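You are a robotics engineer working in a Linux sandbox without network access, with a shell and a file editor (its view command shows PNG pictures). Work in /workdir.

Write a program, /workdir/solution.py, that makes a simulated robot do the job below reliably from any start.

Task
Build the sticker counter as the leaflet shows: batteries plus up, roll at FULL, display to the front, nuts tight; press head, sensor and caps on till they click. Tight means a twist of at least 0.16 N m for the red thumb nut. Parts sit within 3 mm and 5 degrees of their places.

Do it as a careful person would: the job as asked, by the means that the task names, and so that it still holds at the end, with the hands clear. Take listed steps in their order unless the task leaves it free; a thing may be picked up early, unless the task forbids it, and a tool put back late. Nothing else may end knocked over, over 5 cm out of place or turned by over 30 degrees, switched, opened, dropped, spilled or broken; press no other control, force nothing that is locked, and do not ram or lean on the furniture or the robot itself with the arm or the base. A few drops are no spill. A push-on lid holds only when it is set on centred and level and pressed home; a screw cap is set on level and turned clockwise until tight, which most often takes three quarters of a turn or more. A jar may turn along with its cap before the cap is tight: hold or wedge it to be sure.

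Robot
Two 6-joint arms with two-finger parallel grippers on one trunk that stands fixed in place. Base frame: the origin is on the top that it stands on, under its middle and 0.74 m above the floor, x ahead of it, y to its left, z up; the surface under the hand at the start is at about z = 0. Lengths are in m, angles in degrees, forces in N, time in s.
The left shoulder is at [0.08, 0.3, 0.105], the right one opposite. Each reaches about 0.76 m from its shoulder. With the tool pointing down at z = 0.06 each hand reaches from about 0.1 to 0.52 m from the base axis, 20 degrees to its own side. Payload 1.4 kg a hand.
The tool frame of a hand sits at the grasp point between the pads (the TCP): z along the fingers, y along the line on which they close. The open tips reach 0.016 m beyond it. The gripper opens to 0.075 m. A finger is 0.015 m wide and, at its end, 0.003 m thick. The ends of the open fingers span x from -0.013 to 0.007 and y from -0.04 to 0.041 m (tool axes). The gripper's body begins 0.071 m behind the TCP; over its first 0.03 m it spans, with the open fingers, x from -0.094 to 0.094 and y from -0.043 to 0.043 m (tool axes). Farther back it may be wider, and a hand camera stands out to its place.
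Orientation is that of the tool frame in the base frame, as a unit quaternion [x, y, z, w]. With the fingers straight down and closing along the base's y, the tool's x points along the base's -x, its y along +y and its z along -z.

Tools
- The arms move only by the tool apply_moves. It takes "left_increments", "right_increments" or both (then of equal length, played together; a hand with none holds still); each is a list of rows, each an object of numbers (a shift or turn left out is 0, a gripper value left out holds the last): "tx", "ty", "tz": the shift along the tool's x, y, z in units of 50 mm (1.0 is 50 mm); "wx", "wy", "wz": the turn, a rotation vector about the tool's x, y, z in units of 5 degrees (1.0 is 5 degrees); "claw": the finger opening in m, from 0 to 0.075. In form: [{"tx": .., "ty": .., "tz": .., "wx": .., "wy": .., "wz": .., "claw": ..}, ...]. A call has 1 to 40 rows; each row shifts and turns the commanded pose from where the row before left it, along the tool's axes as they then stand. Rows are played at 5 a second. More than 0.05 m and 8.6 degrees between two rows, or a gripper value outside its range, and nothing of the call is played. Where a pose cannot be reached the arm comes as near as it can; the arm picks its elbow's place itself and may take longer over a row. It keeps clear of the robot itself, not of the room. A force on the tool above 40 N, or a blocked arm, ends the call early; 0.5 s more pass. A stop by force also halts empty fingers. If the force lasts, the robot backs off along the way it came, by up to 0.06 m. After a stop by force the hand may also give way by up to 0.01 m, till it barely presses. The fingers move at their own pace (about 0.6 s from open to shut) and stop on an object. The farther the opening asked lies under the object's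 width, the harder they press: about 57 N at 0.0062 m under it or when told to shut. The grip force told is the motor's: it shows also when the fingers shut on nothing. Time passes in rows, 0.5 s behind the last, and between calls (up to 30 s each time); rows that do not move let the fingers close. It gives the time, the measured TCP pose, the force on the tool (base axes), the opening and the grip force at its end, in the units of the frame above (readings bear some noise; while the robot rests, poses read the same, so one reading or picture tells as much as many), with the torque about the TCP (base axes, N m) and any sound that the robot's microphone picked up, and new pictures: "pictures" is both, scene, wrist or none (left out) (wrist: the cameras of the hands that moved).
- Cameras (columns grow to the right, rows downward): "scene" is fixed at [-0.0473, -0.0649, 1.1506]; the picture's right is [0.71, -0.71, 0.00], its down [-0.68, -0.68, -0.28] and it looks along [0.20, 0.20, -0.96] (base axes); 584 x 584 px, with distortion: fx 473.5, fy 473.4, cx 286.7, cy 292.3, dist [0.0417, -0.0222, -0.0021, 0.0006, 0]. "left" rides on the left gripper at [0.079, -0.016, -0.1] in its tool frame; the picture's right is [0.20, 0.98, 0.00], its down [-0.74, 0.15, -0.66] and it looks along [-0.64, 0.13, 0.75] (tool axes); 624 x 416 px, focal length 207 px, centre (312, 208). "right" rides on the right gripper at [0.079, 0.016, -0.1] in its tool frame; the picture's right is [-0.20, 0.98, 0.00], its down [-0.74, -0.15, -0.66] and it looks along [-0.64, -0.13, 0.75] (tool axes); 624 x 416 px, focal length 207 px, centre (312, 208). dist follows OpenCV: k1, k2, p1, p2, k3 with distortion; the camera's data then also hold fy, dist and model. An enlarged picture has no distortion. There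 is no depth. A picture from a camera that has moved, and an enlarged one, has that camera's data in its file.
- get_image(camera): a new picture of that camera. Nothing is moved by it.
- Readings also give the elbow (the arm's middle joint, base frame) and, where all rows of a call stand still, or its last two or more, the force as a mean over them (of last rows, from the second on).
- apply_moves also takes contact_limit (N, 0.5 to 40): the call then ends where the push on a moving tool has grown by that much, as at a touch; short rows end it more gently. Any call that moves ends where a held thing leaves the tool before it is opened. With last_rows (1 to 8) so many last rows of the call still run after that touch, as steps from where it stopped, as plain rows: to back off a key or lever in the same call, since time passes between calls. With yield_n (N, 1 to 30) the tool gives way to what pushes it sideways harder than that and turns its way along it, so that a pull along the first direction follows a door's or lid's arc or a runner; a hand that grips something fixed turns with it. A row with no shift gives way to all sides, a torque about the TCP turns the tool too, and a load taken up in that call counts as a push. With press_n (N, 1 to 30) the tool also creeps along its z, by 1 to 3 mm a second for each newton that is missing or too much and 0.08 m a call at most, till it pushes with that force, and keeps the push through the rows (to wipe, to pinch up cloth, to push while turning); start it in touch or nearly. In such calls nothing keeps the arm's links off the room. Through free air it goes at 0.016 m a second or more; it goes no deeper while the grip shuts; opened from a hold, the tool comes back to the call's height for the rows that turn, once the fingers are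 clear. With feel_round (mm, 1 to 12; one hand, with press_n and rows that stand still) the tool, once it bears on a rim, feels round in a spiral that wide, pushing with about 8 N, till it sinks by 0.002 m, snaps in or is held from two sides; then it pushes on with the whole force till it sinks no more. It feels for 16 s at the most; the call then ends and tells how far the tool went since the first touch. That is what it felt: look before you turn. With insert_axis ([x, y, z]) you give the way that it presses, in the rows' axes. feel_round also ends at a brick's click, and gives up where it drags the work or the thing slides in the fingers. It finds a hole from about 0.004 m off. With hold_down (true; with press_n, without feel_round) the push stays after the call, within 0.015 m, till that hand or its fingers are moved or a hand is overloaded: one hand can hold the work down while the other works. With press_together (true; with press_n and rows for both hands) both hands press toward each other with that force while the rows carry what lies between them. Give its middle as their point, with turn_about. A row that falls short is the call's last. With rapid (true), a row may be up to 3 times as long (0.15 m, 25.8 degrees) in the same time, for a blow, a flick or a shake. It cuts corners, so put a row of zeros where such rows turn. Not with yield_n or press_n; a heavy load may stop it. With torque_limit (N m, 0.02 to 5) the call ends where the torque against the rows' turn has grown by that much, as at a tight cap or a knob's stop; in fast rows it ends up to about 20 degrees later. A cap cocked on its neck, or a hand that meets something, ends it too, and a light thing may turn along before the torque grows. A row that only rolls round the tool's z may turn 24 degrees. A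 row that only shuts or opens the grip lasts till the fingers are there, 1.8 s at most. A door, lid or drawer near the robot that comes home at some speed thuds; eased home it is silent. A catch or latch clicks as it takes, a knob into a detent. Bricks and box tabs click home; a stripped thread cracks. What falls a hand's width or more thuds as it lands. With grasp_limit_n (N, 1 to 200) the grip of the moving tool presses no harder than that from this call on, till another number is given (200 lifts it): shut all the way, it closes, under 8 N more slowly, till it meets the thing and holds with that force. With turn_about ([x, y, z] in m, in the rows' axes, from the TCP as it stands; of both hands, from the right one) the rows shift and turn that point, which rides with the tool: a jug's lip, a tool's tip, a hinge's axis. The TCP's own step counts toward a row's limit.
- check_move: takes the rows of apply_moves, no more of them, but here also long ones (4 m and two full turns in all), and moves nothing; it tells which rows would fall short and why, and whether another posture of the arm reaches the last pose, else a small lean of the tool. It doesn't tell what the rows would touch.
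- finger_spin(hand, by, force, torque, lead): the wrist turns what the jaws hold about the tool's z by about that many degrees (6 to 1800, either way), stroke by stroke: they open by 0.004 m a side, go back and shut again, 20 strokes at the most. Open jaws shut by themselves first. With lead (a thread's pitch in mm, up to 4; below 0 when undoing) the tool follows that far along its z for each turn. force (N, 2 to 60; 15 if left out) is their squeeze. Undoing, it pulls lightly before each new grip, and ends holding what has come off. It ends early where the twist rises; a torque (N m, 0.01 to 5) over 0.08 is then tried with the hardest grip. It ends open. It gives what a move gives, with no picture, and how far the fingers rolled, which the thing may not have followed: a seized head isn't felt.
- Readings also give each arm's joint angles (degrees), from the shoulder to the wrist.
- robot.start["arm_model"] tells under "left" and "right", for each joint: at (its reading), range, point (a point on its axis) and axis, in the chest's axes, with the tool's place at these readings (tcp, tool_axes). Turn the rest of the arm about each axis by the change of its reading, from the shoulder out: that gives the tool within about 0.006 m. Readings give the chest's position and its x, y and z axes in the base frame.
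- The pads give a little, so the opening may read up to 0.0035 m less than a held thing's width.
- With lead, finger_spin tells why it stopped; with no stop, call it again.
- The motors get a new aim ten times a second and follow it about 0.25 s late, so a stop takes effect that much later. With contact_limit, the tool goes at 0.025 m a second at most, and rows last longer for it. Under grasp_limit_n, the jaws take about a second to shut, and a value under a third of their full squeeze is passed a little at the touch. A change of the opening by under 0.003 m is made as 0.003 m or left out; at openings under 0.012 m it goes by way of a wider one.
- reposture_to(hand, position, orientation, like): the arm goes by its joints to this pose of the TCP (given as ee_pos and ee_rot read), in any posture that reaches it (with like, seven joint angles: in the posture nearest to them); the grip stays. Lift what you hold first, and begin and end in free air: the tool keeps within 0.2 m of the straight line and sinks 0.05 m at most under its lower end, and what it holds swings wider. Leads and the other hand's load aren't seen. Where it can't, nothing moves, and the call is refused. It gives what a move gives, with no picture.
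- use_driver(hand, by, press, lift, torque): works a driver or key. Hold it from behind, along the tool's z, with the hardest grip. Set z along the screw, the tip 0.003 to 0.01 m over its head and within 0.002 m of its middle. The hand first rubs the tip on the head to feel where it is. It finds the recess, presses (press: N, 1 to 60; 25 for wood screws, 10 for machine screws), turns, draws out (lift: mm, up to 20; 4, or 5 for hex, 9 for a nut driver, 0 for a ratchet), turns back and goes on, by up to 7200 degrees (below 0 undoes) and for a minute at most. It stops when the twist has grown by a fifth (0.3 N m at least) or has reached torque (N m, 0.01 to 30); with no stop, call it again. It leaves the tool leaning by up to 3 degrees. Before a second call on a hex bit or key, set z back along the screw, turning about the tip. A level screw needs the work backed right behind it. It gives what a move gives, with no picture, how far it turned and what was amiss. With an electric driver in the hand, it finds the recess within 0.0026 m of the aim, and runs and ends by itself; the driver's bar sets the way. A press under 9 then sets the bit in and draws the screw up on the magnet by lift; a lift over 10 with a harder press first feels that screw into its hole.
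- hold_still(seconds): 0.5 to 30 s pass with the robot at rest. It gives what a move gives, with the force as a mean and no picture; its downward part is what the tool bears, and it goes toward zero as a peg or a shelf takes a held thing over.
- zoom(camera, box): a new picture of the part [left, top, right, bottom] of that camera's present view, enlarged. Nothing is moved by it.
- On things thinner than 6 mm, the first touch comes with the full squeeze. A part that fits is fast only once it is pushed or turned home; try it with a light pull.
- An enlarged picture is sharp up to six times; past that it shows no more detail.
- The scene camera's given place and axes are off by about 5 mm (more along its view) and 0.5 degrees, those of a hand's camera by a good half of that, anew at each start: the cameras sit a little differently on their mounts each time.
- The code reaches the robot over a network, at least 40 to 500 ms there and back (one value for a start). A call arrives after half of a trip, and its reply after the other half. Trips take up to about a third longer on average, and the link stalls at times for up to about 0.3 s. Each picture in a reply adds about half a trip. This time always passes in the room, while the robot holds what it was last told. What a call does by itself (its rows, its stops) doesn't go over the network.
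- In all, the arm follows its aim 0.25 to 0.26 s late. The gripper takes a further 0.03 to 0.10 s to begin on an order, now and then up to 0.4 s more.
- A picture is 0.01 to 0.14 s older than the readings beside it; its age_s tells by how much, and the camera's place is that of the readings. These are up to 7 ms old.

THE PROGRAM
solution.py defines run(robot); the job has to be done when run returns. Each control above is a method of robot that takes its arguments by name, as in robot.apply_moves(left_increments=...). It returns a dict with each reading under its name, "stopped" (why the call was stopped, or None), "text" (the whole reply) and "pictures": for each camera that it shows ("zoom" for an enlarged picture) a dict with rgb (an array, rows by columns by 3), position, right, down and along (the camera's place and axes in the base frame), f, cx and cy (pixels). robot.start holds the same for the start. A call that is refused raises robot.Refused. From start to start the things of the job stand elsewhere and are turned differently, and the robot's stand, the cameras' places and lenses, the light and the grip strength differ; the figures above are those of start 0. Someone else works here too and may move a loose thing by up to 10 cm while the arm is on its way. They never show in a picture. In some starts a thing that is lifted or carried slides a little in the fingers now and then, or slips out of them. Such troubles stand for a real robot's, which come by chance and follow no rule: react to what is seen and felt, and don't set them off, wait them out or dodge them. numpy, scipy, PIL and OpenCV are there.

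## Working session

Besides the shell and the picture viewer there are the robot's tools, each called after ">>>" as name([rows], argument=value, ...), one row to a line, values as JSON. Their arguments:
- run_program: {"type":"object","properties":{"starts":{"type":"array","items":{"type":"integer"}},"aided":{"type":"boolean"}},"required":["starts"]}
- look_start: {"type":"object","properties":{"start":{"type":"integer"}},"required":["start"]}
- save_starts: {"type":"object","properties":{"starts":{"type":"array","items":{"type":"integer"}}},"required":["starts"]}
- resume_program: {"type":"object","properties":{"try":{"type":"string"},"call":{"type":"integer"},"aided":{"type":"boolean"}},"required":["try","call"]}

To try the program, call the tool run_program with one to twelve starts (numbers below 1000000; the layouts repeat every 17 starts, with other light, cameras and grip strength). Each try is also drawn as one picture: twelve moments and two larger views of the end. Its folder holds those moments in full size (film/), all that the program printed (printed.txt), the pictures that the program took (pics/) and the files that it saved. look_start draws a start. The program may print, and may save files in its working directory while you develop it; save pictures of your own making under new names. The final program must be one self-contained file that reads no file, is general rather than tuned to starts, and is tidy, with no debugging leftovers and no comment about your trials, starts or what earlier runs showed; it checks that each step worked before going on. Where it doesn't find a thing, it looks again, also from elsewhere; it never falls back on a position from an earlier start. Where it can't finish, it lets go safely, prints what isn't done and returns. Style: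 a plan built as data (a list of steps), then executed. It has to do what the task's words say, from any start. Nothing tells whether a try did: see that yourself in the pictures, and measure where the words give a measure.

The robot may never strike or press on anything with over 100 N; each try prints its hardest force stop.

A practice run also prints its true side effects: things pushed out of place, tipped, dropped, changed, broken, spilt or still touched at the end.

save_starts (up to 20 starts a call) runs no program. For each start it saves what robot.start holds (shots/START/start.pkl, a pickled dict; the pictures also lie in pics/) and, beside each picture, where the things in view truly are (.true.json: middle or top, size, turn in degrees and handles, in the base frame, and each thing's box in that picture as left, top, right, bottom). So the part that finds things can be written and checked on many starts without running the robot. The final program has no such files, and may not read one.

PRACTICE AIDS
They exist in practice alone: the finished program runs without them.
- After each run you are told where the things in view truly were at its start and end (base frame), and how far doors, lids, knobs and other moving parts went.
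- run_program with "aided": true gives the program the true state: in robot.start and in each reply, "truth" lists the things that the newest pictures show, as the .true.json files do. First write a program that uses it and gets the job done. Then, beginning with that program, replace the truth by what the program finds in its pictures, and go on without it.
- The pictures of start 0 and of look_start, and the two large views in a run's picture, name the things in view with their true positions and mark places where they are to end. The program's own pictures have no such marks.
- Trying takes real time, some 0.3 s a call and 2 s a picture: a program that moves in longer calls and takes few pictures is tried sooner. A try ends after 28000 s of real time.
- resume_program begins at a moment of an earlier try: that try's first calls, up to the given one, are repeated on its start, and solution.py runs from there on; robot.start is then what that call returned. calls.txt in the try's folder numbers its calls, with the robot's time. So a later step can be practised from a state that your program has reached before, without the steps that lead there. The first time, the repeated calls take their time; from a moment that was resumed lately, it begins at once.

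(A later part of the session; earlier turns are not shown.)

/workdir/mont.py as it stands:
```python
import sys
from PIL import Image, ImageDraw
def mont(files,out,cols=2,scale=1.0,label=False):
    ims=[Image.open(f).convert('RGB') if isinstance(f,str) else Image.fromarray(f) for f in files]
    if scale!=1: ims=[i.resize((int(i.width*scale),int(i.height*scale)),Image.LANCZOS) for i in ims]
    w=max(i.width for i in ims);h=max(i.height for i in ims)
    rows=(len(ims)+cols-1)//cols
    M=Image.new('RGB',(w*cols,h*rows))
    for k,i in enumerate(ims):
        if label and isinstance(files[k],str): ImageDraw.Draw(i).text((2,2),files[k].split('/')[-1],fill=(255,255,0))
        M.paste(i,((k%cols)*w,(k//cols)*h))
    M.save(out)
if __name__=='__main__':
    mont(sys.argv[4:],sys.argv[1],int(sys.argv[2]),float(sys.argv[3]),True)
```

```bash
cd /workdir && cat src/j_eyes.py src/l_run.py rec.py
```

```text
# ---------------------------------------------------------------- looking round

# Where the left hand looks from (x, y, z in m, heading and lean in degrees); the right one mirrors it.
LOOKS = [(0.26, 0.30, 0.16, 75, 0), (0.245, 0.31, 0.15, 110, 0), (0.30, 0.30, 0.155, 20, 0), (0.40, 0.29, 0.16, 15, 15),
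         (0.38, 0.17, 0.155, -15, 15), (0.27, 0.24, 0.16, -35, 0), (0.26, 0.07, 0.16, -55, 8), (0.22, 0.20, 0.16, -95, 0)]
PARK = (0.22, 0.31, 0.17, 0, 10)
FIND_ORDER = ("platter", "flange", "roll", "head", "sensor", "nut", "battery", "core", "bush", "cap", "roller")
LIKELY, SURE = 0.33, 0.62  # scores of a part seen from afar
SHELVES = (0.02, 0.036, 0.073)  # where on the base a part can land: on the plate, a platter or a flange


def look_pose(arm, x, y, z, yaw, lean):
    k = SIDE[arm.side]
    return pose(tool_rot(k * yaw * DEG, lean * DEG), (x, k * y, z))


def display_evidence(head, view):
    """Above 0 if the view shows the head's display on its -y face, below 0 if on the other."""
    eye = put(inv(head.T), view.T[:3, 3])
    side = np.sign(eye[1])
    tones = []
    for low, high in ((42, 54), (8, 28)):
        X = put(head.T, grid(np.linspace(-17, 17, 12), [15.5 * side], np.linspace(low, high, 5)) * MM)
        X = X[view.shows(X)]
        if len(X) < 25:
            return 0.0
        colour = np.log(view.sample(view.project(X)[None])[0] + 4)
        tones.append(np.median(colour[:, 1] - colour[:, 2]))
    sight = eye - [0, 0.0155 * side, 0.048]
    pixels = 0.02 * view.f / norm(sight) * abs(unit(sight)[1])
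    note('   display', view.arm.side, side, '%.2f px %.0f' % (tones[0] - tones[1], pixels))
    return -side * np.clip((tones[0] - tones[1] - 0.1) / 0.08, -1, 1) * np.clip((pixels - 4) / 10, 0, 2)


class Eyes:
    """Moves the hands about and keeps the world up to date with what their cameras see."""

    def __init__(self, robot):
        self.arms = [Arm(robot, side) for side in SIDE]
        self.world = World()
        self.mistaken = []
        self.upset = False  # whether parts may have fallen over

    def travel(self, arm, goal, width=None):
        """Takes a hand to a pose; the other one first gets out of the way."""
        other = next(a for a in self.arms if a is not arm)
        for mover, idle, to, claw in ((other, arm, look_pose(other, *PARK), 0.0), (arm, other, goal, width)):
            if mover is arm or norm(mover.T[:3, 3] - to[:3, 3]) > 0.03:
                joints = route(self.world, mover, to, claw or 0.0, [(IDLE_HAND, idle.T)])
                mover.way_in = to[:3, 3]
                if not mover.follow(joints, 0.025 if mover.load else 0.04, claw=claw):
                    raise Setback(f"the {mover.side} arm was stopped on its way")

    def picture(self, arm, around=None):
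        view = arm.picture(around)
        view.white = table_colour(view, self.world.screens(), arm.white)
        return view

    def sweep(self):
        """Whole views of the empty hands from all the lookouts that are clear."""
        views = []
        for arm, look in itertools.product(self.arms, LOOKS):
            T = look_pose(arm, *look)
            if arm.load is None and hand_clearance(self.world, T, hand_points(0)) > 0.012:
                self.travel(arm, T, 0.0)
                views.append(self.picture(arm))
        return views

    def find_mounts(self):
        """Measures where each camera sits on its hand."""
        for arm in self.arms:
            best = (0, arm.kinematics.mount)
            for look in (LOOKS[2], LOOKS[5], LOOKS[0], LOOKS[7]):
                self.travel(arm, look_pose(arm, *look), 0.075)
                view = arm.picture(put(arm.T, grid([0.0], [-0.056, 0.056], [-0.03, 0.025])))
                view.screens = []
                best = max(best, (fit_mount(arm.kinematics, view, arm.width), arm.kinematics.mount), key=lambda b: b[0])
                note('   mount', arm.side, '%.2f' % best[0], (arm.kinematics.mount - arm.kinematics.told_mount)[:3, 3] / MM)
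                if best[0] > 0.8:
                    break
            arm.kinematics.mount = best[1]

    def calibrate(self, views):
        """Finds the base, and with it as the landmark how the arms' readings err."""
        guess = guess_base(views)
        near = [view for view in views if len(outline(BASE, guess, view).X) > 60]
        ways = [(T, [search_base(view, T) for view in near]) for T in (guess, guess @ upright(0, 0, 0, np.pi))]
        T, fits = max(ways, key=lambda way: sum(fit.support * fit.count for fit in way[1]))
        base = Thing("base", T)
        for _ in range(3):
            sightings = [sighting(view.arm.kinematics, view, base, fit, spread(0.1, 0.2))
                         for view, fit in zip(near, fits) if fit.support > 0.5 and fit.count > 50]
            if len({s.kinematics for s in sightings}) < 2:
                raise Setback("the base was not seen with both hands")
            misses = adjust(sightings, 8)
            for view in views:
                view.T = view.arm.kinematics.camera(view)
            near, fits = views, [fit_edges(BASE, base.T, [view], spread(2, 10), (8, 4, 2, 1)) for view in views]
        note('   base', base.T[:2, 3] / MM, heading(base.T) / DEG, ''.join(s.kinematics.side[0] for s in sightings), misses.round())
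        self.world.base = base
        for arm in self.arms:
            own = [view for view in views if view.arm is arm]
            arm.white = np.median([table_colour(view, self.world.screens()) for view in own], 0)
            for view in own:
                view.white = table_colour(view, self.world.screens(), arm.white)

    def survey(self):
        """Measures the arms and finds the base and the parts."""
        self.world = World()
        self.find_mounts()
        views = self.sweep()
        self.calibrate(views)
        self.world.learn(views)
        self.take_stock(views, FIND_ORDER, 10)

    def find_base(self):
        """Looks all round for a base that has been moved."""
        world, views = self.world, self.sweep()
        guess = guess_base(views)
        fits = [fit_edges(world.assembly(), T, views, spread([0.3, 0.3, 4], [20, 20, 2]), (16, 8, 4, 2, 1))
                for T in (world.base.T, guess, guess @ upright(0, 0, 0, np.pi))]
        fit = max(fits, key=lambda fit: fit.support)
        note('   find base', [round(f.support, 2) for f in fits], fit.T[:3, 3] / MM, heading(fit.T) / DEG)
        if fit.support < 0.3:
            raise Setback("the base was not found")
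        world.move_base(fit.T)
        world.learn(views)
        world.chart()

    def missing(self, kinds):
        return [kind for kind in kinds for _ in range(KINDS[kind].count - sum(p.kind == kind for p in self.world.parts))]

    def chance(self, kind, level):
        """A map of how likely a part that is not known yet rests at a level."""
        world = self.world
        chance = (reach_to(MAP) < 0.7) & (MAP[..., 0] > 0) & ~world.footprints(0.003, level + 0.004)
        chance = chance * (world.footprints(0.002, level - 0.002) if level else np.where(grown(~world.broad, 0.005), 1, 0.3))
        for place in (place for other, place in self.mistaken if other == kind):
            chance[norm(MAP[..., :2] - place[:2]) < 0.02] = 0
        return chance

    def detect(self, kinds, views, newest, place=None):
        """Adds the missing parts that the newest views suggest, or that are near a place, if all the views bear it out."""
        world = self.world
        for kind in dict.fromkeys(self.missing(kinds)):
            guesses = [] if place is None else [appraise(kind, place, newest[-1:], world.screens(), 0.03, self.upset)]
            for level in (0.0, *SHELVES)[:4 if self.upset else 1]:
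                chance = self.chance(kind, level)
                for tipped in (False, True)[:1 + (self.upset and kind not in DISCS)] if chance.any() else ():
                    count = 2 if self.upset else 3 * self.missing(kinds).count(kind) + 2
                    guesses += [appraise(kind, spot, views, world.screens(), tipped=tipped)
                                for spot in proposals(kind, newest, chance, count, level, tipped)]
            for guess in sorted(guesses, key=lambda guess: -guess.score):
                middle = middle_of(kind, guess.T)
                taken = any(distance_to(model, put(inv(T), middle)) < 0.002 for model, T in world.screens())
                if guess.score > LIKELY and kind in self.missing(kinds) and not taken:
                    world.parts.append(Thing(kind, guess.T, guess.score * (0.5 if self.upset else 1)))
                    note('   found', kind, middle / MM, guess.T[:3, 2], '%.2f' % guess.score)
        world.chart()

    def look_at(self, place, radius, along=None):
        """A whole and an enlarged view of a place from near by; none if no hand gets there."""
        arm, T = viewpoint(self.world, self.arms, place, along)
        note('   look at', place / MM, arm and arm.side)
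        if arm is None:
            return []
        self.travel(arm, T, 0.0)
        views = [self.picture(arm), self.picture(arm, place + radius * grid(*[[-0.8, 0.8]] * 3))]
        self.world.learn(views[:1])
        return views

    def inspect(self, part):
        """Takes a close look at a doubtful part, and forgets it if it isn't there."""
        middle = middle_of(part.kind, part.T)
        views = self.look_at(middle, max(part.radius, part.height / 3) + 0.035)
        place = np.r_[middle[:2], round(underside(part.kind, part.T), 3)]
        guess = appraise(part.kind, place, views[1:], self.world.screens([part]), 0.015, self.upset)
        note('   inspect', part.kind, middle / MM, '%.2f -> %.2f sup %.2f' % (part.score, *guess[:2]), (middle_of(part.kind, guess.T) - middle) / MM, guess.T[:3, 2])
        for view in views[1:]: dev.show(view, [(part.model, guess.T)])
        if guess.score > 0.5 or (guess.score > 0.2 and guess.support > 0.5):
            part.T, part.score = guess.T, 1.0
        else:
            self.world.parts.remove(part)
            self.mistaken.append((part.kind, middle))
        return views

    def take_stock(self, views, kinds, looks):
        """Finds the parts of some kinds in the views and, if need be, by so many more looks at what is unexplained or unseen."""
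        world, newest, place = self.world, views, None
        untried = (reach_to(MAP) < 0.66) & (reach_to(MAP) > 0.08) & (MAP[..., 0] > 0.02)
        self.mistaken = []
        world.chart()
        while looks >= 0:
            self.detect(kinds, views, newest, place)
            doubtful = [part for part in world.loose() if part.score < SURE]
            for part in doubtful:
                views = views + self.inspect(part)
            if not self.missing(kinds):
                break
            newest, place, looks = views, None, looks - (0.5 if doubtful else 1)
            if not doubtful and looks >= 0:
                newest = []
                while not newest and untried.any():
                    unseen = (0.1 + (~world.bare & grown(world.bare, 0.025))) * (1.02 - world.seen) ** 2 * np.where(world.broad, 0.1, 1)
                    interest = (cv2.GaussianBlur(0.1 * unseen, (0, 0), 0.015 / CELL)
                                + cv2.GaussianBlur(np.float32(world.unexplained()), (0, 0), 0.005 / CELL) * (0.8 - reach_to(MAP)))
                    place = MAP[np.unravel_index((interest * untried).argmax(), interest.shape)]
                    untried &= norm(MAP - place) > 0.05
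                    newest = self.look_at(place + 0.02 * UP, 0.07)
                views, looks = views + newest, looks if newest else -1
        world.chart()
        world.confirm()
        for head in world.loose("head") if "head" in kinds else ():
            self.find_display(head, views)
        return not self.missing(kinds)

    def search(self, kind, hint):
        """Looks for a part that has gone astray: round the place where it was last, then everywhere."""
        self.world.start_afresh()
        views = [view for along in (None, *np.eye(3)[:2]) if hint is not None
                 for view in self.look_at(hint * [1, 1, 0] + 0.02 * UP, 0.11, along)]
        if not (views and self.take_stock(views, [kind], 1)):
            more, self.upset = self.sweep(), True
            self.world.learn(more)
            self.take_stock(views + more, [kind], 10)

    def find_display(self, head, views):
        """Turns the frame of a standing head so that its display is on the -y face."""
        if not stands(head.T):
            return
        evidence = sum(display_evidence(head, view) for view in views)
        if abs(evidence) < 1:
            evidence += sum(display_evidence(head, view) for view in self.look_at(put(head.T, UP * 0.04), 0.05, head.T[:3, 1]))
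        if evidence < 0:
            head.T = head.T @ upright(0, 0, 0, np.pi)
        note('   head', head.T[:2, 3] / MM, heading(head.T) / DEG, 'evidence %.1f' % evidence)


def run(robot):
    job, steps = Job(robot), list(PLAN)
    for _ in range(3):
        try:
            job.survey()
            break
        except Setback as setback:
            print(f"survey: {setback}")
    while job.world.base is not None and steps and job.persist(steps[0]):
        print(f"{steps.pop(0).name}: done")
    job.leave()
    print("Not done: " + ", ".join(step.name for step in steps) if steps else "The sticker counter is built.")

# ---- development recorder ----
import pickle as _pk, traceback as _tb, time as _time, resource as _res, os as _os
np.set_printoptions(precision=1, suppress=True, linewidth=200)
_LOG = []
_NOTES = []
def _strip(r):
    r = dict(r)
    if 'pictures' in r:
        r['pictures'] = {c: {k: v for k, v in p.items() if k != 'rgb'} for c, p in r['pictures'].items()}
    return r
def note(*a):
    _NOTES.append('[%d] ' % (len(_LOG) + dev.offset) + ' '.join(('%.3g' % x) if isinstance(x, float) else str(x) for x in a))
class _Rec:
    def __init__(s, robot):
        s._r = robot; s.start = robot.start; s.Refused = robot.Refused
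    def __getattr__(s, name):
        def call(**kw):
            try:
                r = getattr(s._r, name)(**kw)
            except s._r.Refused as e:
                _LOG.append((name, kw, 'REFUSED ' + str(e))); note('REFUSED', name, e); raise
            _LOG.append((name, kw, _strip(r)))
            return r
        return call
class _P(_pk.Pickler):
    def persistent_id(s, o):
        if isinstance(o, _Rec): return 'robot'
        if isinstance(o, type) and globals().get(o.__name__) is o and o.__module__ == __name__: return o.__name__
class dev:
    offset = 0; shown = 0; LAST = 20; STATE = None
    def show(view, things):
        im = np.ascontiguousarray(view.rgb.astype(np.uint8)[..., ::-1])
        for i, (m, T) in enumerate(things):
            for u in outline(m, T, view, 6, things[:i] + things[i + 1:]).uv: cv2.circle(im, tuple(np.round(u * 16).astype(int)), 12, [(255, 0, 255), (0, 255, 0), (255, 255, 0)][i % 3], -1, cv2.LINE_AA, 4)
        dev.shown += 1; cv2.imwrite('s%04d_%03d.jpg' % (len(_LOG) + dev.offset, dev.shown), im[::-1, ::-1])
    def save(job, k, name=None):
        job.done = k; job.calls = len(_LOG) + dev.offset; room, job.world.room = job.world.room, None
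        import gzip
        with gzip.open('state%02d.pkl' % (name or k), 'wb', 1) as f: _P(f).dump(job)
        job.world.room = room; note('state', name or k, 'cpu %.0f mem %d' % (_time.process_time(), _res.getrusage(0).ru_maxrss / 1000))
    def load(path, robot):
        import gzip
        class U(_pk.Unpickler):
            def persistent_load(s, name): return robot if name == 'robot' else globals()[name]
        job = U(gzip.open(path, 'rb')).load(); job.world.chart(); return job
    def resume(robot):
        for path in (dev.STATE or '').split():
            job = dev.load('/workdir/' + path, robot)
            if all(norm(a.read[:3, 3] - robot.start[a.side + '_ee_pos']) < .002 for a in job.arms): dev.offset = job.calls; return job
        assert robot.start['t'] < 1, 'no state fits'
    def setback(job, step, e):
        dev.count += 1
        note('SETBACK', e, [(a.T @ a.load.grip)[:3, 3] / MM for a in job.arms if a.load]); job.pending = e
        dev.save(job, PLAN.index(step), 30 + dev.count)
    count = 0; FAULTS = {}
def print(*a):
    note('PRINT', *a)
    if 'done' not in str(a[0]): __builtins__['print'](str(a[0])[:60], len(_LOG) + dev.offset) if isinstance(__builtins__, dict) else __builtins__.print(str(a[0])[:60], len(_LOG) + dev.offset)
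def _run(robot):
    job = dev.resume(robot) or Job(robot)
    if job.world.base is None:
        job.survey()
    failed = []
    for step in PLAN[job.__dict__.get('done', 0):dev.LAST]:
        e, job.pending = job.__dict__.get('pending'), None
        if e:
            try: job.recover(step, e)
            except Setback as e2: note('SETBACK in resumed recovery', e2)
        else: dev.save(job, PLAN.index(step))
        note(step.name.upper())
        if not job.persist(step):
            failed.append(step.name); job.leave()
            if len(failed) > 2: break
        job.pending = None
    job.leave()
    dev.save(job, dev.LAST); print('FAILED', failed) if failed else print('ALL OK')
def run(robot):
    try:
        _run(_Rec(robot))
    except Exception:
        note(_tb.format_exc()); print('CRASH', _tb.format_exc()[-70:])
    finally:
        _pk.dump((_strip(robot.start), _LOG), open('rec.pkl', 'wb'))
        open('notes.txt', 'w').write('\n'.join(_NOTES) + '\n')
```

```bash
cd /workdir && cat src/k_job.py
```

```text
# ---------------------------------------------------------------- the job

# at: the place on the base; gates: the heights of the part's foot at which it has to pass something; seat: that at
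# which it is home (all mm); finish: what is left to do there.
Step = namedtuple("Step", "name kind at gates seat finish")
PLAN = (
    [Step(f"battery {k + 1}", "battery", at, (45.6,), 20.5, "set") for k, at in enumerate(CELLS)]
    + [Step("sensor", "sensor", SOCKET, (29.5,), 20, "click"), Step("head", "head", HOLDER, (71, 45.6), 20, "click")]
    + [Step(f"bush {k + 1}", "bush", at, (100, 85.3), 20, "set") for k, at in enumerate(SPINDLES)]
    + [Step(f"platter {k + 1}", "platter", at, (100, 85.3), 32, "set") for k, at in enumerate(SPINDLES)]
    + [Step("full roll", "roll", SPINDLES[0], (100, 68), 36, "set"), Step("empty core", "core", SPINDLES[1], (100, 68), 36, "set")]
    + [Step(f"flange {k + 1}", "flange", at, (100, 85.3), 70, "set") for k, at in enumerate(SPINDLES)]
    + [Step(f"nut {k + 1}", "nut", at, (100,), 85, "tighten") for k, at in enumerate(SPINDLES)]
    + [Step(f"roller {k + 1}", "roller", at, (78,), 34, "set") for k, at in enumerate(PINS)]
    + [Step(f"cap {k + 1}", "cap", at, (78,), 70, "click") for k, at in enumerate(PINS)]
)
HOVER = 8 * MM
TRIES = 7
PITCH, TIGHT = 1.3, 0.25  # the nuts' thread (mm a turn) and the twist to which they are turned (N m)


def on_axis(step, height, spin=0.0):
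    """The pose on the base of a step's part with its foot at a height (mm)."""
    return upright(*np.multiply([*step.at, height], MM), spin)


def rise_of(step):
    """How far the hand goes straight up from a part that it has fitted."""
    return max((step.gates[0] - step.seat) * MM + HOVER, lift_of(step.kind, np.eye(4)))


class Job(Eyes):
    def __init__(self, robot):
        super().__init__(robot)
        self.fitted = {}
        self.subject = None  # the loose or held part of the step at hand

    def choose(self, step):
        """The loose part for a step, so that it and its like travel least."""
        parts = self.world.loose(step.kind)
        goals = [(self.world.base.T @ on_axis(s, s.seat))[:3, 3] for s in PLAN[PLAN.index(step):] if s.kind == step.kind]
        if not parts:
            raise Setback(f"no {step.kind} was found")
        return min(itertools.permutations(parts),
                   key=lambda row: sum(norm(p.T[:3, 3] - g) ** 2 for p, g in zip(row, goals)) - (row[0].T[2, 3] > 0.012))[0]

    def pick(self, part, stance):
        arm, kind, width = self.arms[stance.arm], part.kind, width_of(part.kind, stance.face)
        part.T, lift = stance.rest, lift_of(kind, stance.rest) * UP
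        self.travel(arm, shifted(tool_at(kind, part.T, stance.spin, stance.lean), lift), min(width + PLAY, 0.075))
        view = self.picture(arm, part.box(0.012))
        fit = observe(kind, part.T, view, 0.01, self.world.screens([part])).fit
        note('   hover', '0 sup %.2f' % fit.support, (fit.T - part.T)[:3, 3] / MM, untwist(inv(part.T) @ fit.T)[:3] / DEG)
        dev.show(view, [(part.model, fit.T)])
        if fit.support < 0.25:
            raise Setback(f"the {kind} is not where it was")
        grasp = tool_at(kind, fit.T, stance.spin, stance.lean)
        arm.move(shifted(grasp, lift))
        if not arm.move(shifted(grasp, 2 * MM * UP), contact_limit=6):
            raise Setback(f"the fingers met something on their way to the {kind}")
        arm.settle(grasp[:3, 3], 0.8 * MM)
        arm.grip(0.0, grasp_limit_n=GRASPS[kind].force)
        note('   gripped', arm.width / MM, 'F', arm.force)
        if abs(arm.width - width + 0.001) > 0.004:
            raise Setback(f"the fingers missed the {kind}")
        part.grip, part.stance, part.width, arm.load = inv(arm.T) @ fit.T, stance, arm.width, part
        part.grip[1, 3] -= middle_of(kind, part.grip)[1]
        arm.shift(lift)
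        arm.recentre()

    def measure_load(self, arm, view):
        """Finds how the part sits in the fingers; it may have slid or swung there."""
        part, tool, pinch = arm.load, view.T @ inv(arm.kinematics.mount), pose(None, PINCH)
        A = adjoint(inv(pinch) @ part.grip)
        prior = A.T @ spread([0.4, 1.5, 0.6], [2.5, 0.6, 2]) @ A + unspun(part.kind)
        best = (-1, None)
        for slides in (grid([0], [0, -2, 2], [0, -2, 2]), grid([0], [-8, -5, -2, 2, 5, 8], [-2, 1, 4, 7, 10]),
                       grid([-24, -17, -11, -5, 5, 11, 17, 24], [0], [0, 4])):
            for swing, x, z in slides:
                T = tool @ pinch @ pose(rot([0, swing * DEG, 0]), (x * MM, 0, z * MM)) @ inv(pinch) @ part.grip
                fit = fit_edges(part.model, T, [view], prior, (3, 2, 1), spacing=4)
                best = max(best, (fit.support - 0.002 * norm([swing, x, z]), fit), key=lambda b: b[0])
            if best[0] > 0.6:
                break
        note('   in hand', 'sup %.2f n %d' % (best[1].support, best[1].count), untwist(inv(pinch) @ inv(tool) @ best[1].T @ inv(part.grip) @ pinch) / np.repeat([DEG, MM], 3), len(slides))
        part.grip = inv(tool) @ best[1].T
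        part.T = arm.T @ part.grip

    def put_down(self, arm, stance):
        """Lays or stands the held part on the table."""
        part, kind = arm.load, arm.load.kind
        lift = lift_of(kind, stance.rest) * UP
        self.travel(arm, shifted(tool_at(kind, stance.rest, stance.spin, stance.lean), lift))
        part.T = arm.T @ part.grip
        view = arm.picture(part.box(0.006))
        self.measure_load(arm, view)
        dev.show(view, [(part.model, part.T)])
        askew = turn_onto(part.T[:3, 2], stance.rest[:3, 2])
        if norm(askew) > stance.slack + 2 * DEG:
            arm.move(pose(rot(askew - unit(askew) * stance.slack) @ arm.T[:3, :3], arm.T[:3, 3]))
        for limit in (4, 8):
            arm.shift(-(underside(kind, arm.T @ part.grip) + 8 * MM) * UP, 0.003, contact_limit=limit)
            note('   down at %.1f askew %.0f' % (underside(kind, arm.T @ part.grip) / MM, norm(askew) / DEG))
            if underside(kind, arm.T @ part.grip) < 8 * MM:
                self.let_go(arm, lift)
                part.T = settled(kind, part.T, middle_of(kind, part.T) * [1, 1, 0])
                return
        self.world.bare &= norm((MAP - part.T[:3, 3])[..., :2]) > 0.04
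        raise Setback(f"the place for the {kind} is taken")

    def let_go(self, arm, lift):
        part = arm.load
        arm.ease()
        part.T, part.grip, arm.load = arm.T @ part.grip, None, None
        arm.grip(arm.width + RELEASE)
        arm.shift(lift)
        arm.recentre()

    def sight_base(self, views, held=()):
        """The pose of the base in the measure of the hand that took the views, the first of which is a whole one."""
        world = self.world
        model, others = world.assembly(), [(part.model, part.T) for part in [*world.loose(), *held]]
        for leeway, reaches in ((1, (8, 4, 2)), (3, (20, 12, 6, 3))):
            rough = fit_edges(model, world.base.T, views[:1], spread(leeway, 4 * leeway), reaches, others)
            fit = fit_edges(model, rough.T, views, spread(0.5, 2), (3, 2, 1), others)
            note('   base', 'sup %.2f n %d' % (fit.support, fit.count), untwist(inv(world.base.T) @ fit.T) / np.repeat([DEG, MM], 3))
            for view in views[1:]: dev.show(view, others[len(others) - len(held):] + [(model, fit.T)])
            if fit.support > 0.35:
                return fit.T
        raise BaseMoved("the base is not where it was")

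    def look_down(self, arm):
        """Measures the held part and, in the same view, the base under it."""
        part = arm.load
        part.T = arm.T @ part.grip
        views = [arm.picture(), arm.picture(np.r_[part.box(0.004), [part.T[:3, 3] - 0.035 * UP]])]
        self.measure_load(arm, views[1])
        if not stands(part.T):
            raise Setback(f"the {part.kind} has swung in the fingers")
        return self.sight_base(views, [part])

    def lower(self, arm, step, base):
        """Threads the held part through its gates till it is home or sure to slide there.  Returns the base's pose as last seen."""
        part, gates, misses, jams = arm.load, list(step.gates), 0, 0
        spin = 0 if part.kind in BOXES else heading(inv(base) @ arm.T @ part.grip)
        home = step.seat + 2.5 if step.finish == "set" else step.gates[-1] - 3

        def tool(z):
            return base @ on_axis(step, z, spin) @ inv(part.grip)

        def height():
            return put(inv(base), (arm.T @ part.grip)[:3, 3])[2] / MM

        def say(what): off = inv(base @ on_axis(step, 0)) @ arm.T @ part.grip; note('   %s %.1f' % (what, height()), off[:2, 3] / MM, 'tilt', off[:2, 2] / DEG, 'F', arm.force, 'w %.1f' % (arm.width / MM))
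        while misses < 15 and jams < 4:
            last = len(gates) == 1
            if misses % 5 < 2:
                arm.move(tool(gates[0] + 3))
                if last and not misses + jams:
                    base = self.look_down(arm)
                arm.settle(tool(gates[0] + 2.5)[:3, 3], 0.5 * MM if last else 1.0 * MM)
                say('over')
            else:
                arm.rub(tool(gates[0])[:3, 3], (0.7 * (misses % 5) - 0.1 + 0.12 * (misses // 5)) * MM)
                say('rubbed')
            way = ((step.seat - 6 if last else gates[1] + 3) - height()) * MM * base[:3, 2]
            if arm.shift(way, 0.002, contact_limit=5) and not last:
                gates, misses = gates[1:], 0
                continue
            say('stopped at')
            if home < height() and (misses % 5 in (0, 4) or height() < gates[0] - 1.5):
                base = self.look_down(arm)
                say('seen')
            if home < height() < gates[0] - 1.5:
                arm.press(10, 4)
                arm.ease()
                say('pushed to')
            if height() <= home or (jams and step.finish == "set" and height() < step.gates[-1] - 5):
                return base
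            if height() < gates[0] - 1.5:
                gates = [height(), *[gate for gate in gates[1:] if gate < height() - 4]]
                misses, jams = 0, jams + 1
            else:
                misses += 1
        raise Setback(f"the {part.kind} did not go in")

    def click(self, arm, step):
        """Presses the held part on till it clicks."""
        for force in (28, 28, 30):
            if "snap" not in arm.sounds:
                arm.press(force, 10)
                arm.ease()
        if "snap" not in arm.sounds:
            raise Setback(f"the {step.kind} did not click")

    def height_of(self, step, part, view, base, heights):
        """The height (mm), near one of the heights, at which a view shows a part in a step's place; infinite if it doesn't."""
        others = self.world.screens([part])
        prior = spread([0.3, 0.3, 1], [0.8, 0.8, 3]) + unspun(part.kind)
        fit = max((fit_edges(part.model, base @ on_axis(step, z), [view], prior, (3, 2, 1), others, 4) for z in heights),
                  key=lambda fit: fit.support)
        note('   placed', 'sup %.2f n %d col %.2f' % (fit.support, fit.count, match(part.kind, fit.T, np.zeros((1, 3)), view, others).score[0]), put(inv(base @ on_axis(step, step.seat)), fit.T[:3, 3]) / MM)
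        dev.show(view, [(part.model, fit.T)])
        return put(inv(base), fit.T[:3, 3])[2] / MM if fit.support > (0.33 if part.kind == "nut" else 0.42) else np.inf

    def take_as_fitted(self, step, part, height):
        """Books a part that was seen at a height in a step's place, if that is low enough."""
        if height < (step.gates[0] if step.finish == "tighten" else step.seat + 4):
            self.fitted[step], self.subject = part, None
            part.seat = on_axis(step, height if step.finish == "tighten" else step.seat)
            self.world.move_base(self.world.base.T)
        return step in self.fitted

    def insert(self, step, stance):
        arm, part = self.arms[stance.arm], self.subject
        hover = (step.gates[0] - step.seat) * MM + HOVER
        self.travel(arm, shifted(tool_at(part.kind, stance.rest, stance.spin, stance.lean), hover * UP))
        arm.sounds = ""
        base = self.lower(arm, step, self.look_down(arm))
        self.world.move_base(base)
        if step.finish == "click":
            self.click(arm, step)
            part.clicked = True
        self.let_go(arm, rise_of(step) * UP)
        near = put(inv(base), part.T[:3, 3])[2] / MM if step.finish == "tighten" else step.seat
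        height = self.height_of(step, part, self.picture(arm, part.box(0.012)), base, near + np.array([0, -3, 3]))
        if not self.take_as_fitted(step, part, height):
            raise Setback(f"the {part.kind} is not seen in its place")

    def tighten(self, step):
        """Screws a nut down, stroke by stroke, till the twist stops it twice, and sees that it is at its seat."""
        nut, opening = self.fitted[step], width_of("nut", 0) + RELEASE
        arm, lean, spins = plan_strokes(self.world, self.arms, nut, self.world.base.T @ on_axis(step, step.seat))
        note('   strokes', arm.side, lean / DEG, spins[[0, -1]] / DEG)
        base, middle = self.world.base.T, len(spins) // 2

        def tool(above, spin):
            return tool_at("nut", base @ on_axis(step, step.seat + above), spin, lean)

        self.travel(arm, tool(30, spins[middle]), opening)
        base = self.sight_base([arm.picture(), arm.picture(nut.box(0.03))])
        arm.move(tool(30, spins[middle]))
        if not arm.move(tool(3, spins[middle]), contact_limit=8):
            raise Setback("the fingers met something on their way to the nut")
        reached, stops = middle, 0
        for _ in range(int(24 * np.pi / np.ptp(spins))):
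            arm.play([arm.aim_for(tool(3, spin)) for spin in spins[reached::-1]])
            arm.recentre()
            arm.settle(tool(3, spins[0])[:3, 3], 1.2 * MM)
            arm.grip(0.0, grasp_limit_n=20)
            if abs(arm.width - width_of("nut", 0)) > 4 * MM:
                raise Setback("the fingers missed the nut")
            held = arm.width
            sink = 0.5 + PITCH * (spins[0] - spins) / (2 * np.pi)
            free = arm.play([arm.aim_for(tool(3 - by, spin)) for by, spin in zip(sink[1:], spins[1:])], torque_limit=TIGHT)
            reached = int(abs(wrap(spins - heading(inv(base) @ arm.T) + np.pi)).argmin())
            note('   stroke', reached, 'w %.1f' % (held / MM), (arm.T - tool(3, spins[reached]))[:3, 3] / MM, arm.force)
            arm.grip(opening)
            stops = 0 if free else stops + 1
            if stops == 2:
                break
        arm.play([arm.aim_for(tool(4, spin)) for spin in np.linspace(spins[reached], spins[middle], abs(reached - middle) + 1)])
        arm.move(tool(30, spins[middle]))
        views = [arm.picture(), self.picture(arm, nut.box(0.03))]
        nut.seat = on_axis(step, step.seat)
        self.world.move_base(base)
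        height = self.height_of(step, nut, views[1], self.sight_base(views), step.seat + np.arange(0, 11, 2.5))
        if stops < 2 or height > step.seat + 4:
            raise Setback("the nut is not tight")

    def bring(self, step):
        """Takes a part to its place, by way of the table if one grasp won't do."""
        part = self.subject = self.choose(step)
        for _ in range(5):
            goal = self.world.base.T @ on_axis(step, step.seat)
            carry = plan_carry(self.world, self.arms, part, goal, rise_of(step))
            self.pick(part, carry.start)
            if np.array_equal(carry.end.rest, goal):
                return self.insert(step, carry.end)
            self.put_down(self.arms[carry.end.arm], carry.end)
            if not stands(carry.start.rest):
                views = self.inspect(part)
                if part not in self.world.parts:
                    break
                if part.kind == "head":
                    self.find_display(part, views)
        raise Setback(f"the {part.kind} is not ready to be fitted")

    def check_place(self, step, part):
        """Looks from two sides whether a part is on the axis of its step, and books it there."""
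        for along in self.world.base.T[:3, 1::-1].T:
            views = self.look_at(put(self.world.base.T @ on_axis(step, step.seat), 0.7 * part.height * UP), part.radius + 0.04, along)
            if views:
                base = self.sight_base(views)
                height = self.height_of(step, part, views[1], base, np.arange(step.seat, step.gates[0], 3.5))
                if np.isfinite(height):
                    part.T = self.world.base.T @ on_axis(step, height)
                    self.world.parts.append(part)
                    if step.finish != "click" or part.clicked:
                        self.take_as_fitted(step, part, height)
                    return True
        return False

    def empty_hands(self):
        """Backs both hands out and puts down what they still hold."""
        for arm in self.arms:
            if arm.load:
                arm.load.T = arm.T @ arm.load.grip
            arm.back_out()
        for arm in self.arms:
            if arm.load:
                self.put_down(arm, plan_unload(self.world, self.arms, arm.load))

    def recover(self, step, setback):
        """Empties the hands and finds out where the base and the step's part are now."""
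        world, part = self.world, self.subject
        if isinstance(setback, BaseMoved):
            for arm in self.arms:
                arm.back_out()
            self.find_base()
        was_held = any(arm.holds() for arm in self.arms)
        self.empty_hands()
        if was_held or step in self.fitted:
            return
        if part is not None:
            self.upset, part.grip = self.upset or part.grip is not None, None
            world.parts = [other for other in world.parts if other is not part]
            if norm((inv(world.base.T @ on_axis(step, 0)) @ part.T)[:2, 3]) < 0.03 and self.check_place(step, part):
                return
        self.search(step.kind, part and middle_of(part.kind, part.T))

    def do(self, step):
        if step not in self.fitted:
            self.bring(step)
        if step.finish == "tighten":
            self.tighten(step)

    def persist(self, step):
        """Does a step, and after a setback recovers and tries again.  Tells whether it was done."""
        self.subject = setback = None
        for _ in range(TRIES):
            try:
                if setback:
                    self.recover(step, setback)
                self.do(step)
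                return True
            except Setback as error:
                setback = error
                print(f"{step.name}: {setback}")
                dev.setback(self, step, setback)
        return False

    def leave(self):
        """Lets go of everything and takes the hands out of the way."""
        for _ in range(3):
            try:
                self.empty_hands()
                for arm in self.arms:
                    self.travel(arm, look_pose(arm, *PARK), 0.0)
                return
            except Setback as setback:
                print(f"leaving: {setback}")
```

```bash
cd /workdir && cat lib.py st.py n.sh ed.py | head -150; cat t.py | head -40; ls runs | tail -30
```

```text
# loads the parts in src/ into one namespace for offline work
import glob as _g
from dev import *
class dev:
    show=staticmethod(lambda *a:0);setback=staticmethod(lambda *a:0)
def note(*a):
    if 'heard' not in str(a[0]): print(*[('%.3g' % x) if isinstance(x, float) else x for x in a])
for _f in sorted(_g.glob('/workdir/src/[a-y]_*.py')): exec(compile(open(_f).read(),_f,'exec'))
from mont import mont
def draw(view,model,T,sc=1,col=(255,0,0),im=None,px=4,others=()):
    im=cv2.resize(view.rgb.astype(np.uint8),None,fx=sc,fy=sc,interpolation=cv2.INTER_CUBIC) if im is None else im
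    for u in outline(model,T,view,px,others).uv: cv2.circle(im,tuple(np.round(((u+.5)*sc-.5)*16).astype(int)),10,col,-1,cv2.LINE_AA,4)
    return im
import gzip
def state(path):
    class U(pickle.Unpickler):
        def persistent_load(s,name): return None if name=='robot' else globals()[name]
    job=U(gzip.open(path,'rb')).load()
    for k,v in dict(upset=False,subject=None).items(): job.__dict__.setdefault(k,v)
    for k in ('broad','top'): job.world.__dict__.setdefault(k,None)
    job.world.__dict__.setdefault('empty',job.world.bare.copy())
    for a in job.arms: a.__dict__.setdefault('shut',False);a.__dict__.setdefault('way_in',a.read[:3,3])
    for p in job.world.parts: p.clicked=False;p.model=KINDS[p.kind].model
    return job
def views_of(d,job,first=0):
    """call number -> view, as the program had it"""
    st,log=load(d,False);A={a.side:a for a in job.arms};V={}
    for a in job.arms: a.take(st)
    for i,(n,kw,r) in enumerate(log):
        if isinstance(r,str): continue
        if 'left_ee_pos' in r:
            for a in job.arms: a.take(r)
        if n in('zoom','get_image') and kw['camera'] in A and i+1>=first:
            a=A[kw['camera']];p=list(r['pictures'].values())[0];v=View(dict(p,rgb=rd(p['file'])));v.arm=a;v.read=a.read;v.T=a.kinematics.camera(v);v.screens=[(hand_screen(a.width),inv(a.kinematics.mount))];v.tool=v.T@inv(a.kinematics.mount);v.width=a.width
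            V[i+1]=v
    return V,log
def up(im): return np.ascontiguousarray(im[::-1,::-1])
U6=np.repeat([DEG,MM],3)

def cases(pattern,tag):
    """recorded close-range measurements, with the world as it was"""
    for d in sorted(glob.glob('/workdir/runs/'+pattern)):
        job=state(d+'/state00.pkl');A={a.side:a for a in job.arms};w=job.world
        for c in pickle.load(open(d+'/close.pkl','rb')):
            if c['tag']!=tag: continue
            w.base.T=c['base'];w.parts=[]
            for kind,T,seat,grip in c['parts']: p=Thing(kind,T);p.seat=seat;p.grip=grip;w.parts.append(p)
            c['part']=w.parts[c['subject']] if c['subject'] is not None else None
            def make(x):
                a=A[x['side']];v=View(dict(x['pic'],rgb=rd('/workdir/'+x['pic']['file'])));v.arm=a;a.read=v.read=x['read'];a.width=x['width'];v.T=a.kinematics.camera(v)
                v.screens=[(hand_screen(a.width),inv(a.kinematics.mount))];v.white=table_colour(v,w.screens(),a.white);return v
            c['id']='%s:%d'%(d.split('start')[1],c['views'][-1]['call']);c['get']=lambda c=c:[make(x) for x in c['views']]
            yield c,job
import sys,glob,re,collections,numpy as np
np.set_printoptions(precision=2,suppress=True,linewidth=220)
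S=collections.defaultdict(lambda:collections.defaultdict(list))
def nums(l): return [float(x) for x in re.findall(r'-?\d+\.?\d*(?:e[-+]?\d+)?',l.split('] ',1)[1])]
for f in sorted(glob.glob(f'runs/{sys.argv[1]}_*/notes.txt')):
    kind=None
    for l in open(f):
        m=re.match(r'\[\d+\] ([A-Z ]+?)( \d)?$',l.strip())
        if m: kind=m.group(1).split()[-1].lower();S[kind]['pecks'].append(0);continue
        if kind is None or '] ' not in l: continue
        w=l.split()
        if len(w)<3: continue
        if w[1]=='stopped' and w[2]=='at': S[kind]['pecks'][-1]+=1
        elif w[1]=='hover': S[kind]['hover'].append(nums(l)[0]);S[kind]['hsup'].append(nums(l)[1]);S[kind]['hz'].append(nums(l)[4])
        elif w[1]=='in': S[kind]['hand'].append(nums(l)[0])
        elif w[1]=='base' and w[2]=='sup': S[kind]['base'].append(nums(l)[0])
        elif w[1]=='placed': x=nums(l);S[kind]['psup'].append(x[0]);S[kind]['pcol'].append(x[2]);S[kind]['pz'].append(x[5])
        elif w[1]=='gripped': S[kind]['w'].append(nums(l)[0])
keys=sys.argv[2].split(',') if len(sys.argv)>2 else None
for kind,d in S.items():
    print(kind,'pecks',''.join('%x'%min(p,15) for p in d['pecks']),' '.join(f"{k} {np.min(v):.2g}/{np.percentile(v,15):.2g}/{np.median(v):.2g}/{np.max(v):.3g}" for k,v in d.items() if k!='pecks' and v and (not keys or k in keys)))
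#!/bin/bash
# n.sh RUN FROM_PATTERN: notes, without the routine lines
sed -n "/${2:-state}/,\$p" runs/$1/notes.txt | grep -v "found\|route\|display\|^ \|^Trace\|^$" | sed "s/{'contact_limit': \(.\)}/cl\1/; s/np.float64//g; s/  */ /g; s/\[ /[/g" | grep -v "force on the tool changed\|settled\|state " | sed "s,.insert_axis.: [^]]*],,; s,\[[0-9. ]\{30\,\}\]$,," | cut -c1-${W:-210}
def sub(f,a,b,n=1):
    s=open('/workdir/src/'+f).read(); assert s.count(a)>=1,(f,a); open('/workdir/src/'+f,'w').write(s.replace(a,b) if n==0 else s.replace(a,b,n))
def cut(f,a,b,new):
    """replaces from the start of a up to (not including) b; b None: to the end"""
    s=open('/workdir/src/'+f).read(); i=s.index(a); j=len(s) if b is None else s.index(b,i+1); open('/workdir/src/'+f,'w').write(s[:i]+new+s[j:])
from lib import *
ims=[]
for s,name in ((25,'roller'),(33,'battery'),(24,'head'),(18,'battery')):
    d='runs/017_start%d'%s;job=state(d+'/state00.pkl');old=job.world
    V,log=views_of(d,job);V={k:v for k,v in V.items() if k<=job.calls and v.f<300}
    w=World();w.base=old.base
    for v in V.values(): v.white=table_colour(v,w.screens(),v.arm.white)
    vs=list(V.values());w.learn(vs[:16]);w.parts=old.parts;w.chart()
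    u0=w.unexplained()
    for v in vs[16:]: w.learn([v]);w.chart()
    tr=[x for x in truth(s) if name in x['name']]
    m=np.dstack([w.bare*200]*3).astype(np.uint8);m[w.broad]=(0,0,120);m[w.footprints(0.)]=(0,160,0);m[u0]=(255,255,0);m[w.unexplained()]=(255,0,255)
    for x in tr: i,j=cell_of(np.array(x['centre']));cv2.circle(m,(int(j),int(i)),7,(255,0,0),1)
    ims.append(up(m))
mont(ims,'v/a.png',2,1)
006_start6
006_start7
006_start8
006_start9
007_start0
008_start0
009_start0
010_start0
011_start1
011_start2
011_start3
011_start6
012_start2
012_start3
012_start6
013_start6
014_start6
015_start6
016_start6
017_start17
017_start18
017_start19
017_start21
017_start22
017_start24
017_start25
017_start26
017_start29
017_start33
018_start1
```

```bash
cd /workdir && cat x2.py; cat runs/018_start1/printed.txt | head -60; cat runs/018_start1/notes.txt | cut -c1-220 | head -70
```

```text
def _run(robot):
    arm=Arm(robot,'left');out=[]
    arm.play(line(arm.read,pose(tool_rot(0,0),(.22,.3,.1)),.03),claw=.046)
    for d,z in itertools.product((.085,.1,.115,.135,.16),(.012,.04)):
        for yaw in (0,30,60,90,110,-30,-60,-90,-110):
            for lean in (15,0,-7,-15,-25,-35):
                T=pose(tool_rot(yaw*DEG,lean*DEG),(.06+d,.3,z))
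                if joint_margin(inverse('left',T))<0: continue
                aims=line(arm.read,shifted(T,.04*UP),.02)+line(shifted(T,.04*UP),T,.02)
                rows=[dict(zip(ROW_NAMES,(untwist(inv(a)@b)/ROW_UNITS).tolist())) for a,b in zip([arm.read,*aims],aims)]
                r=robot.check_move(left_increments=rows)
                out.append((d,z,yaw,lean,len(rows),r))
    _pk.dump(out,open('chk.pkl','wb'))
```

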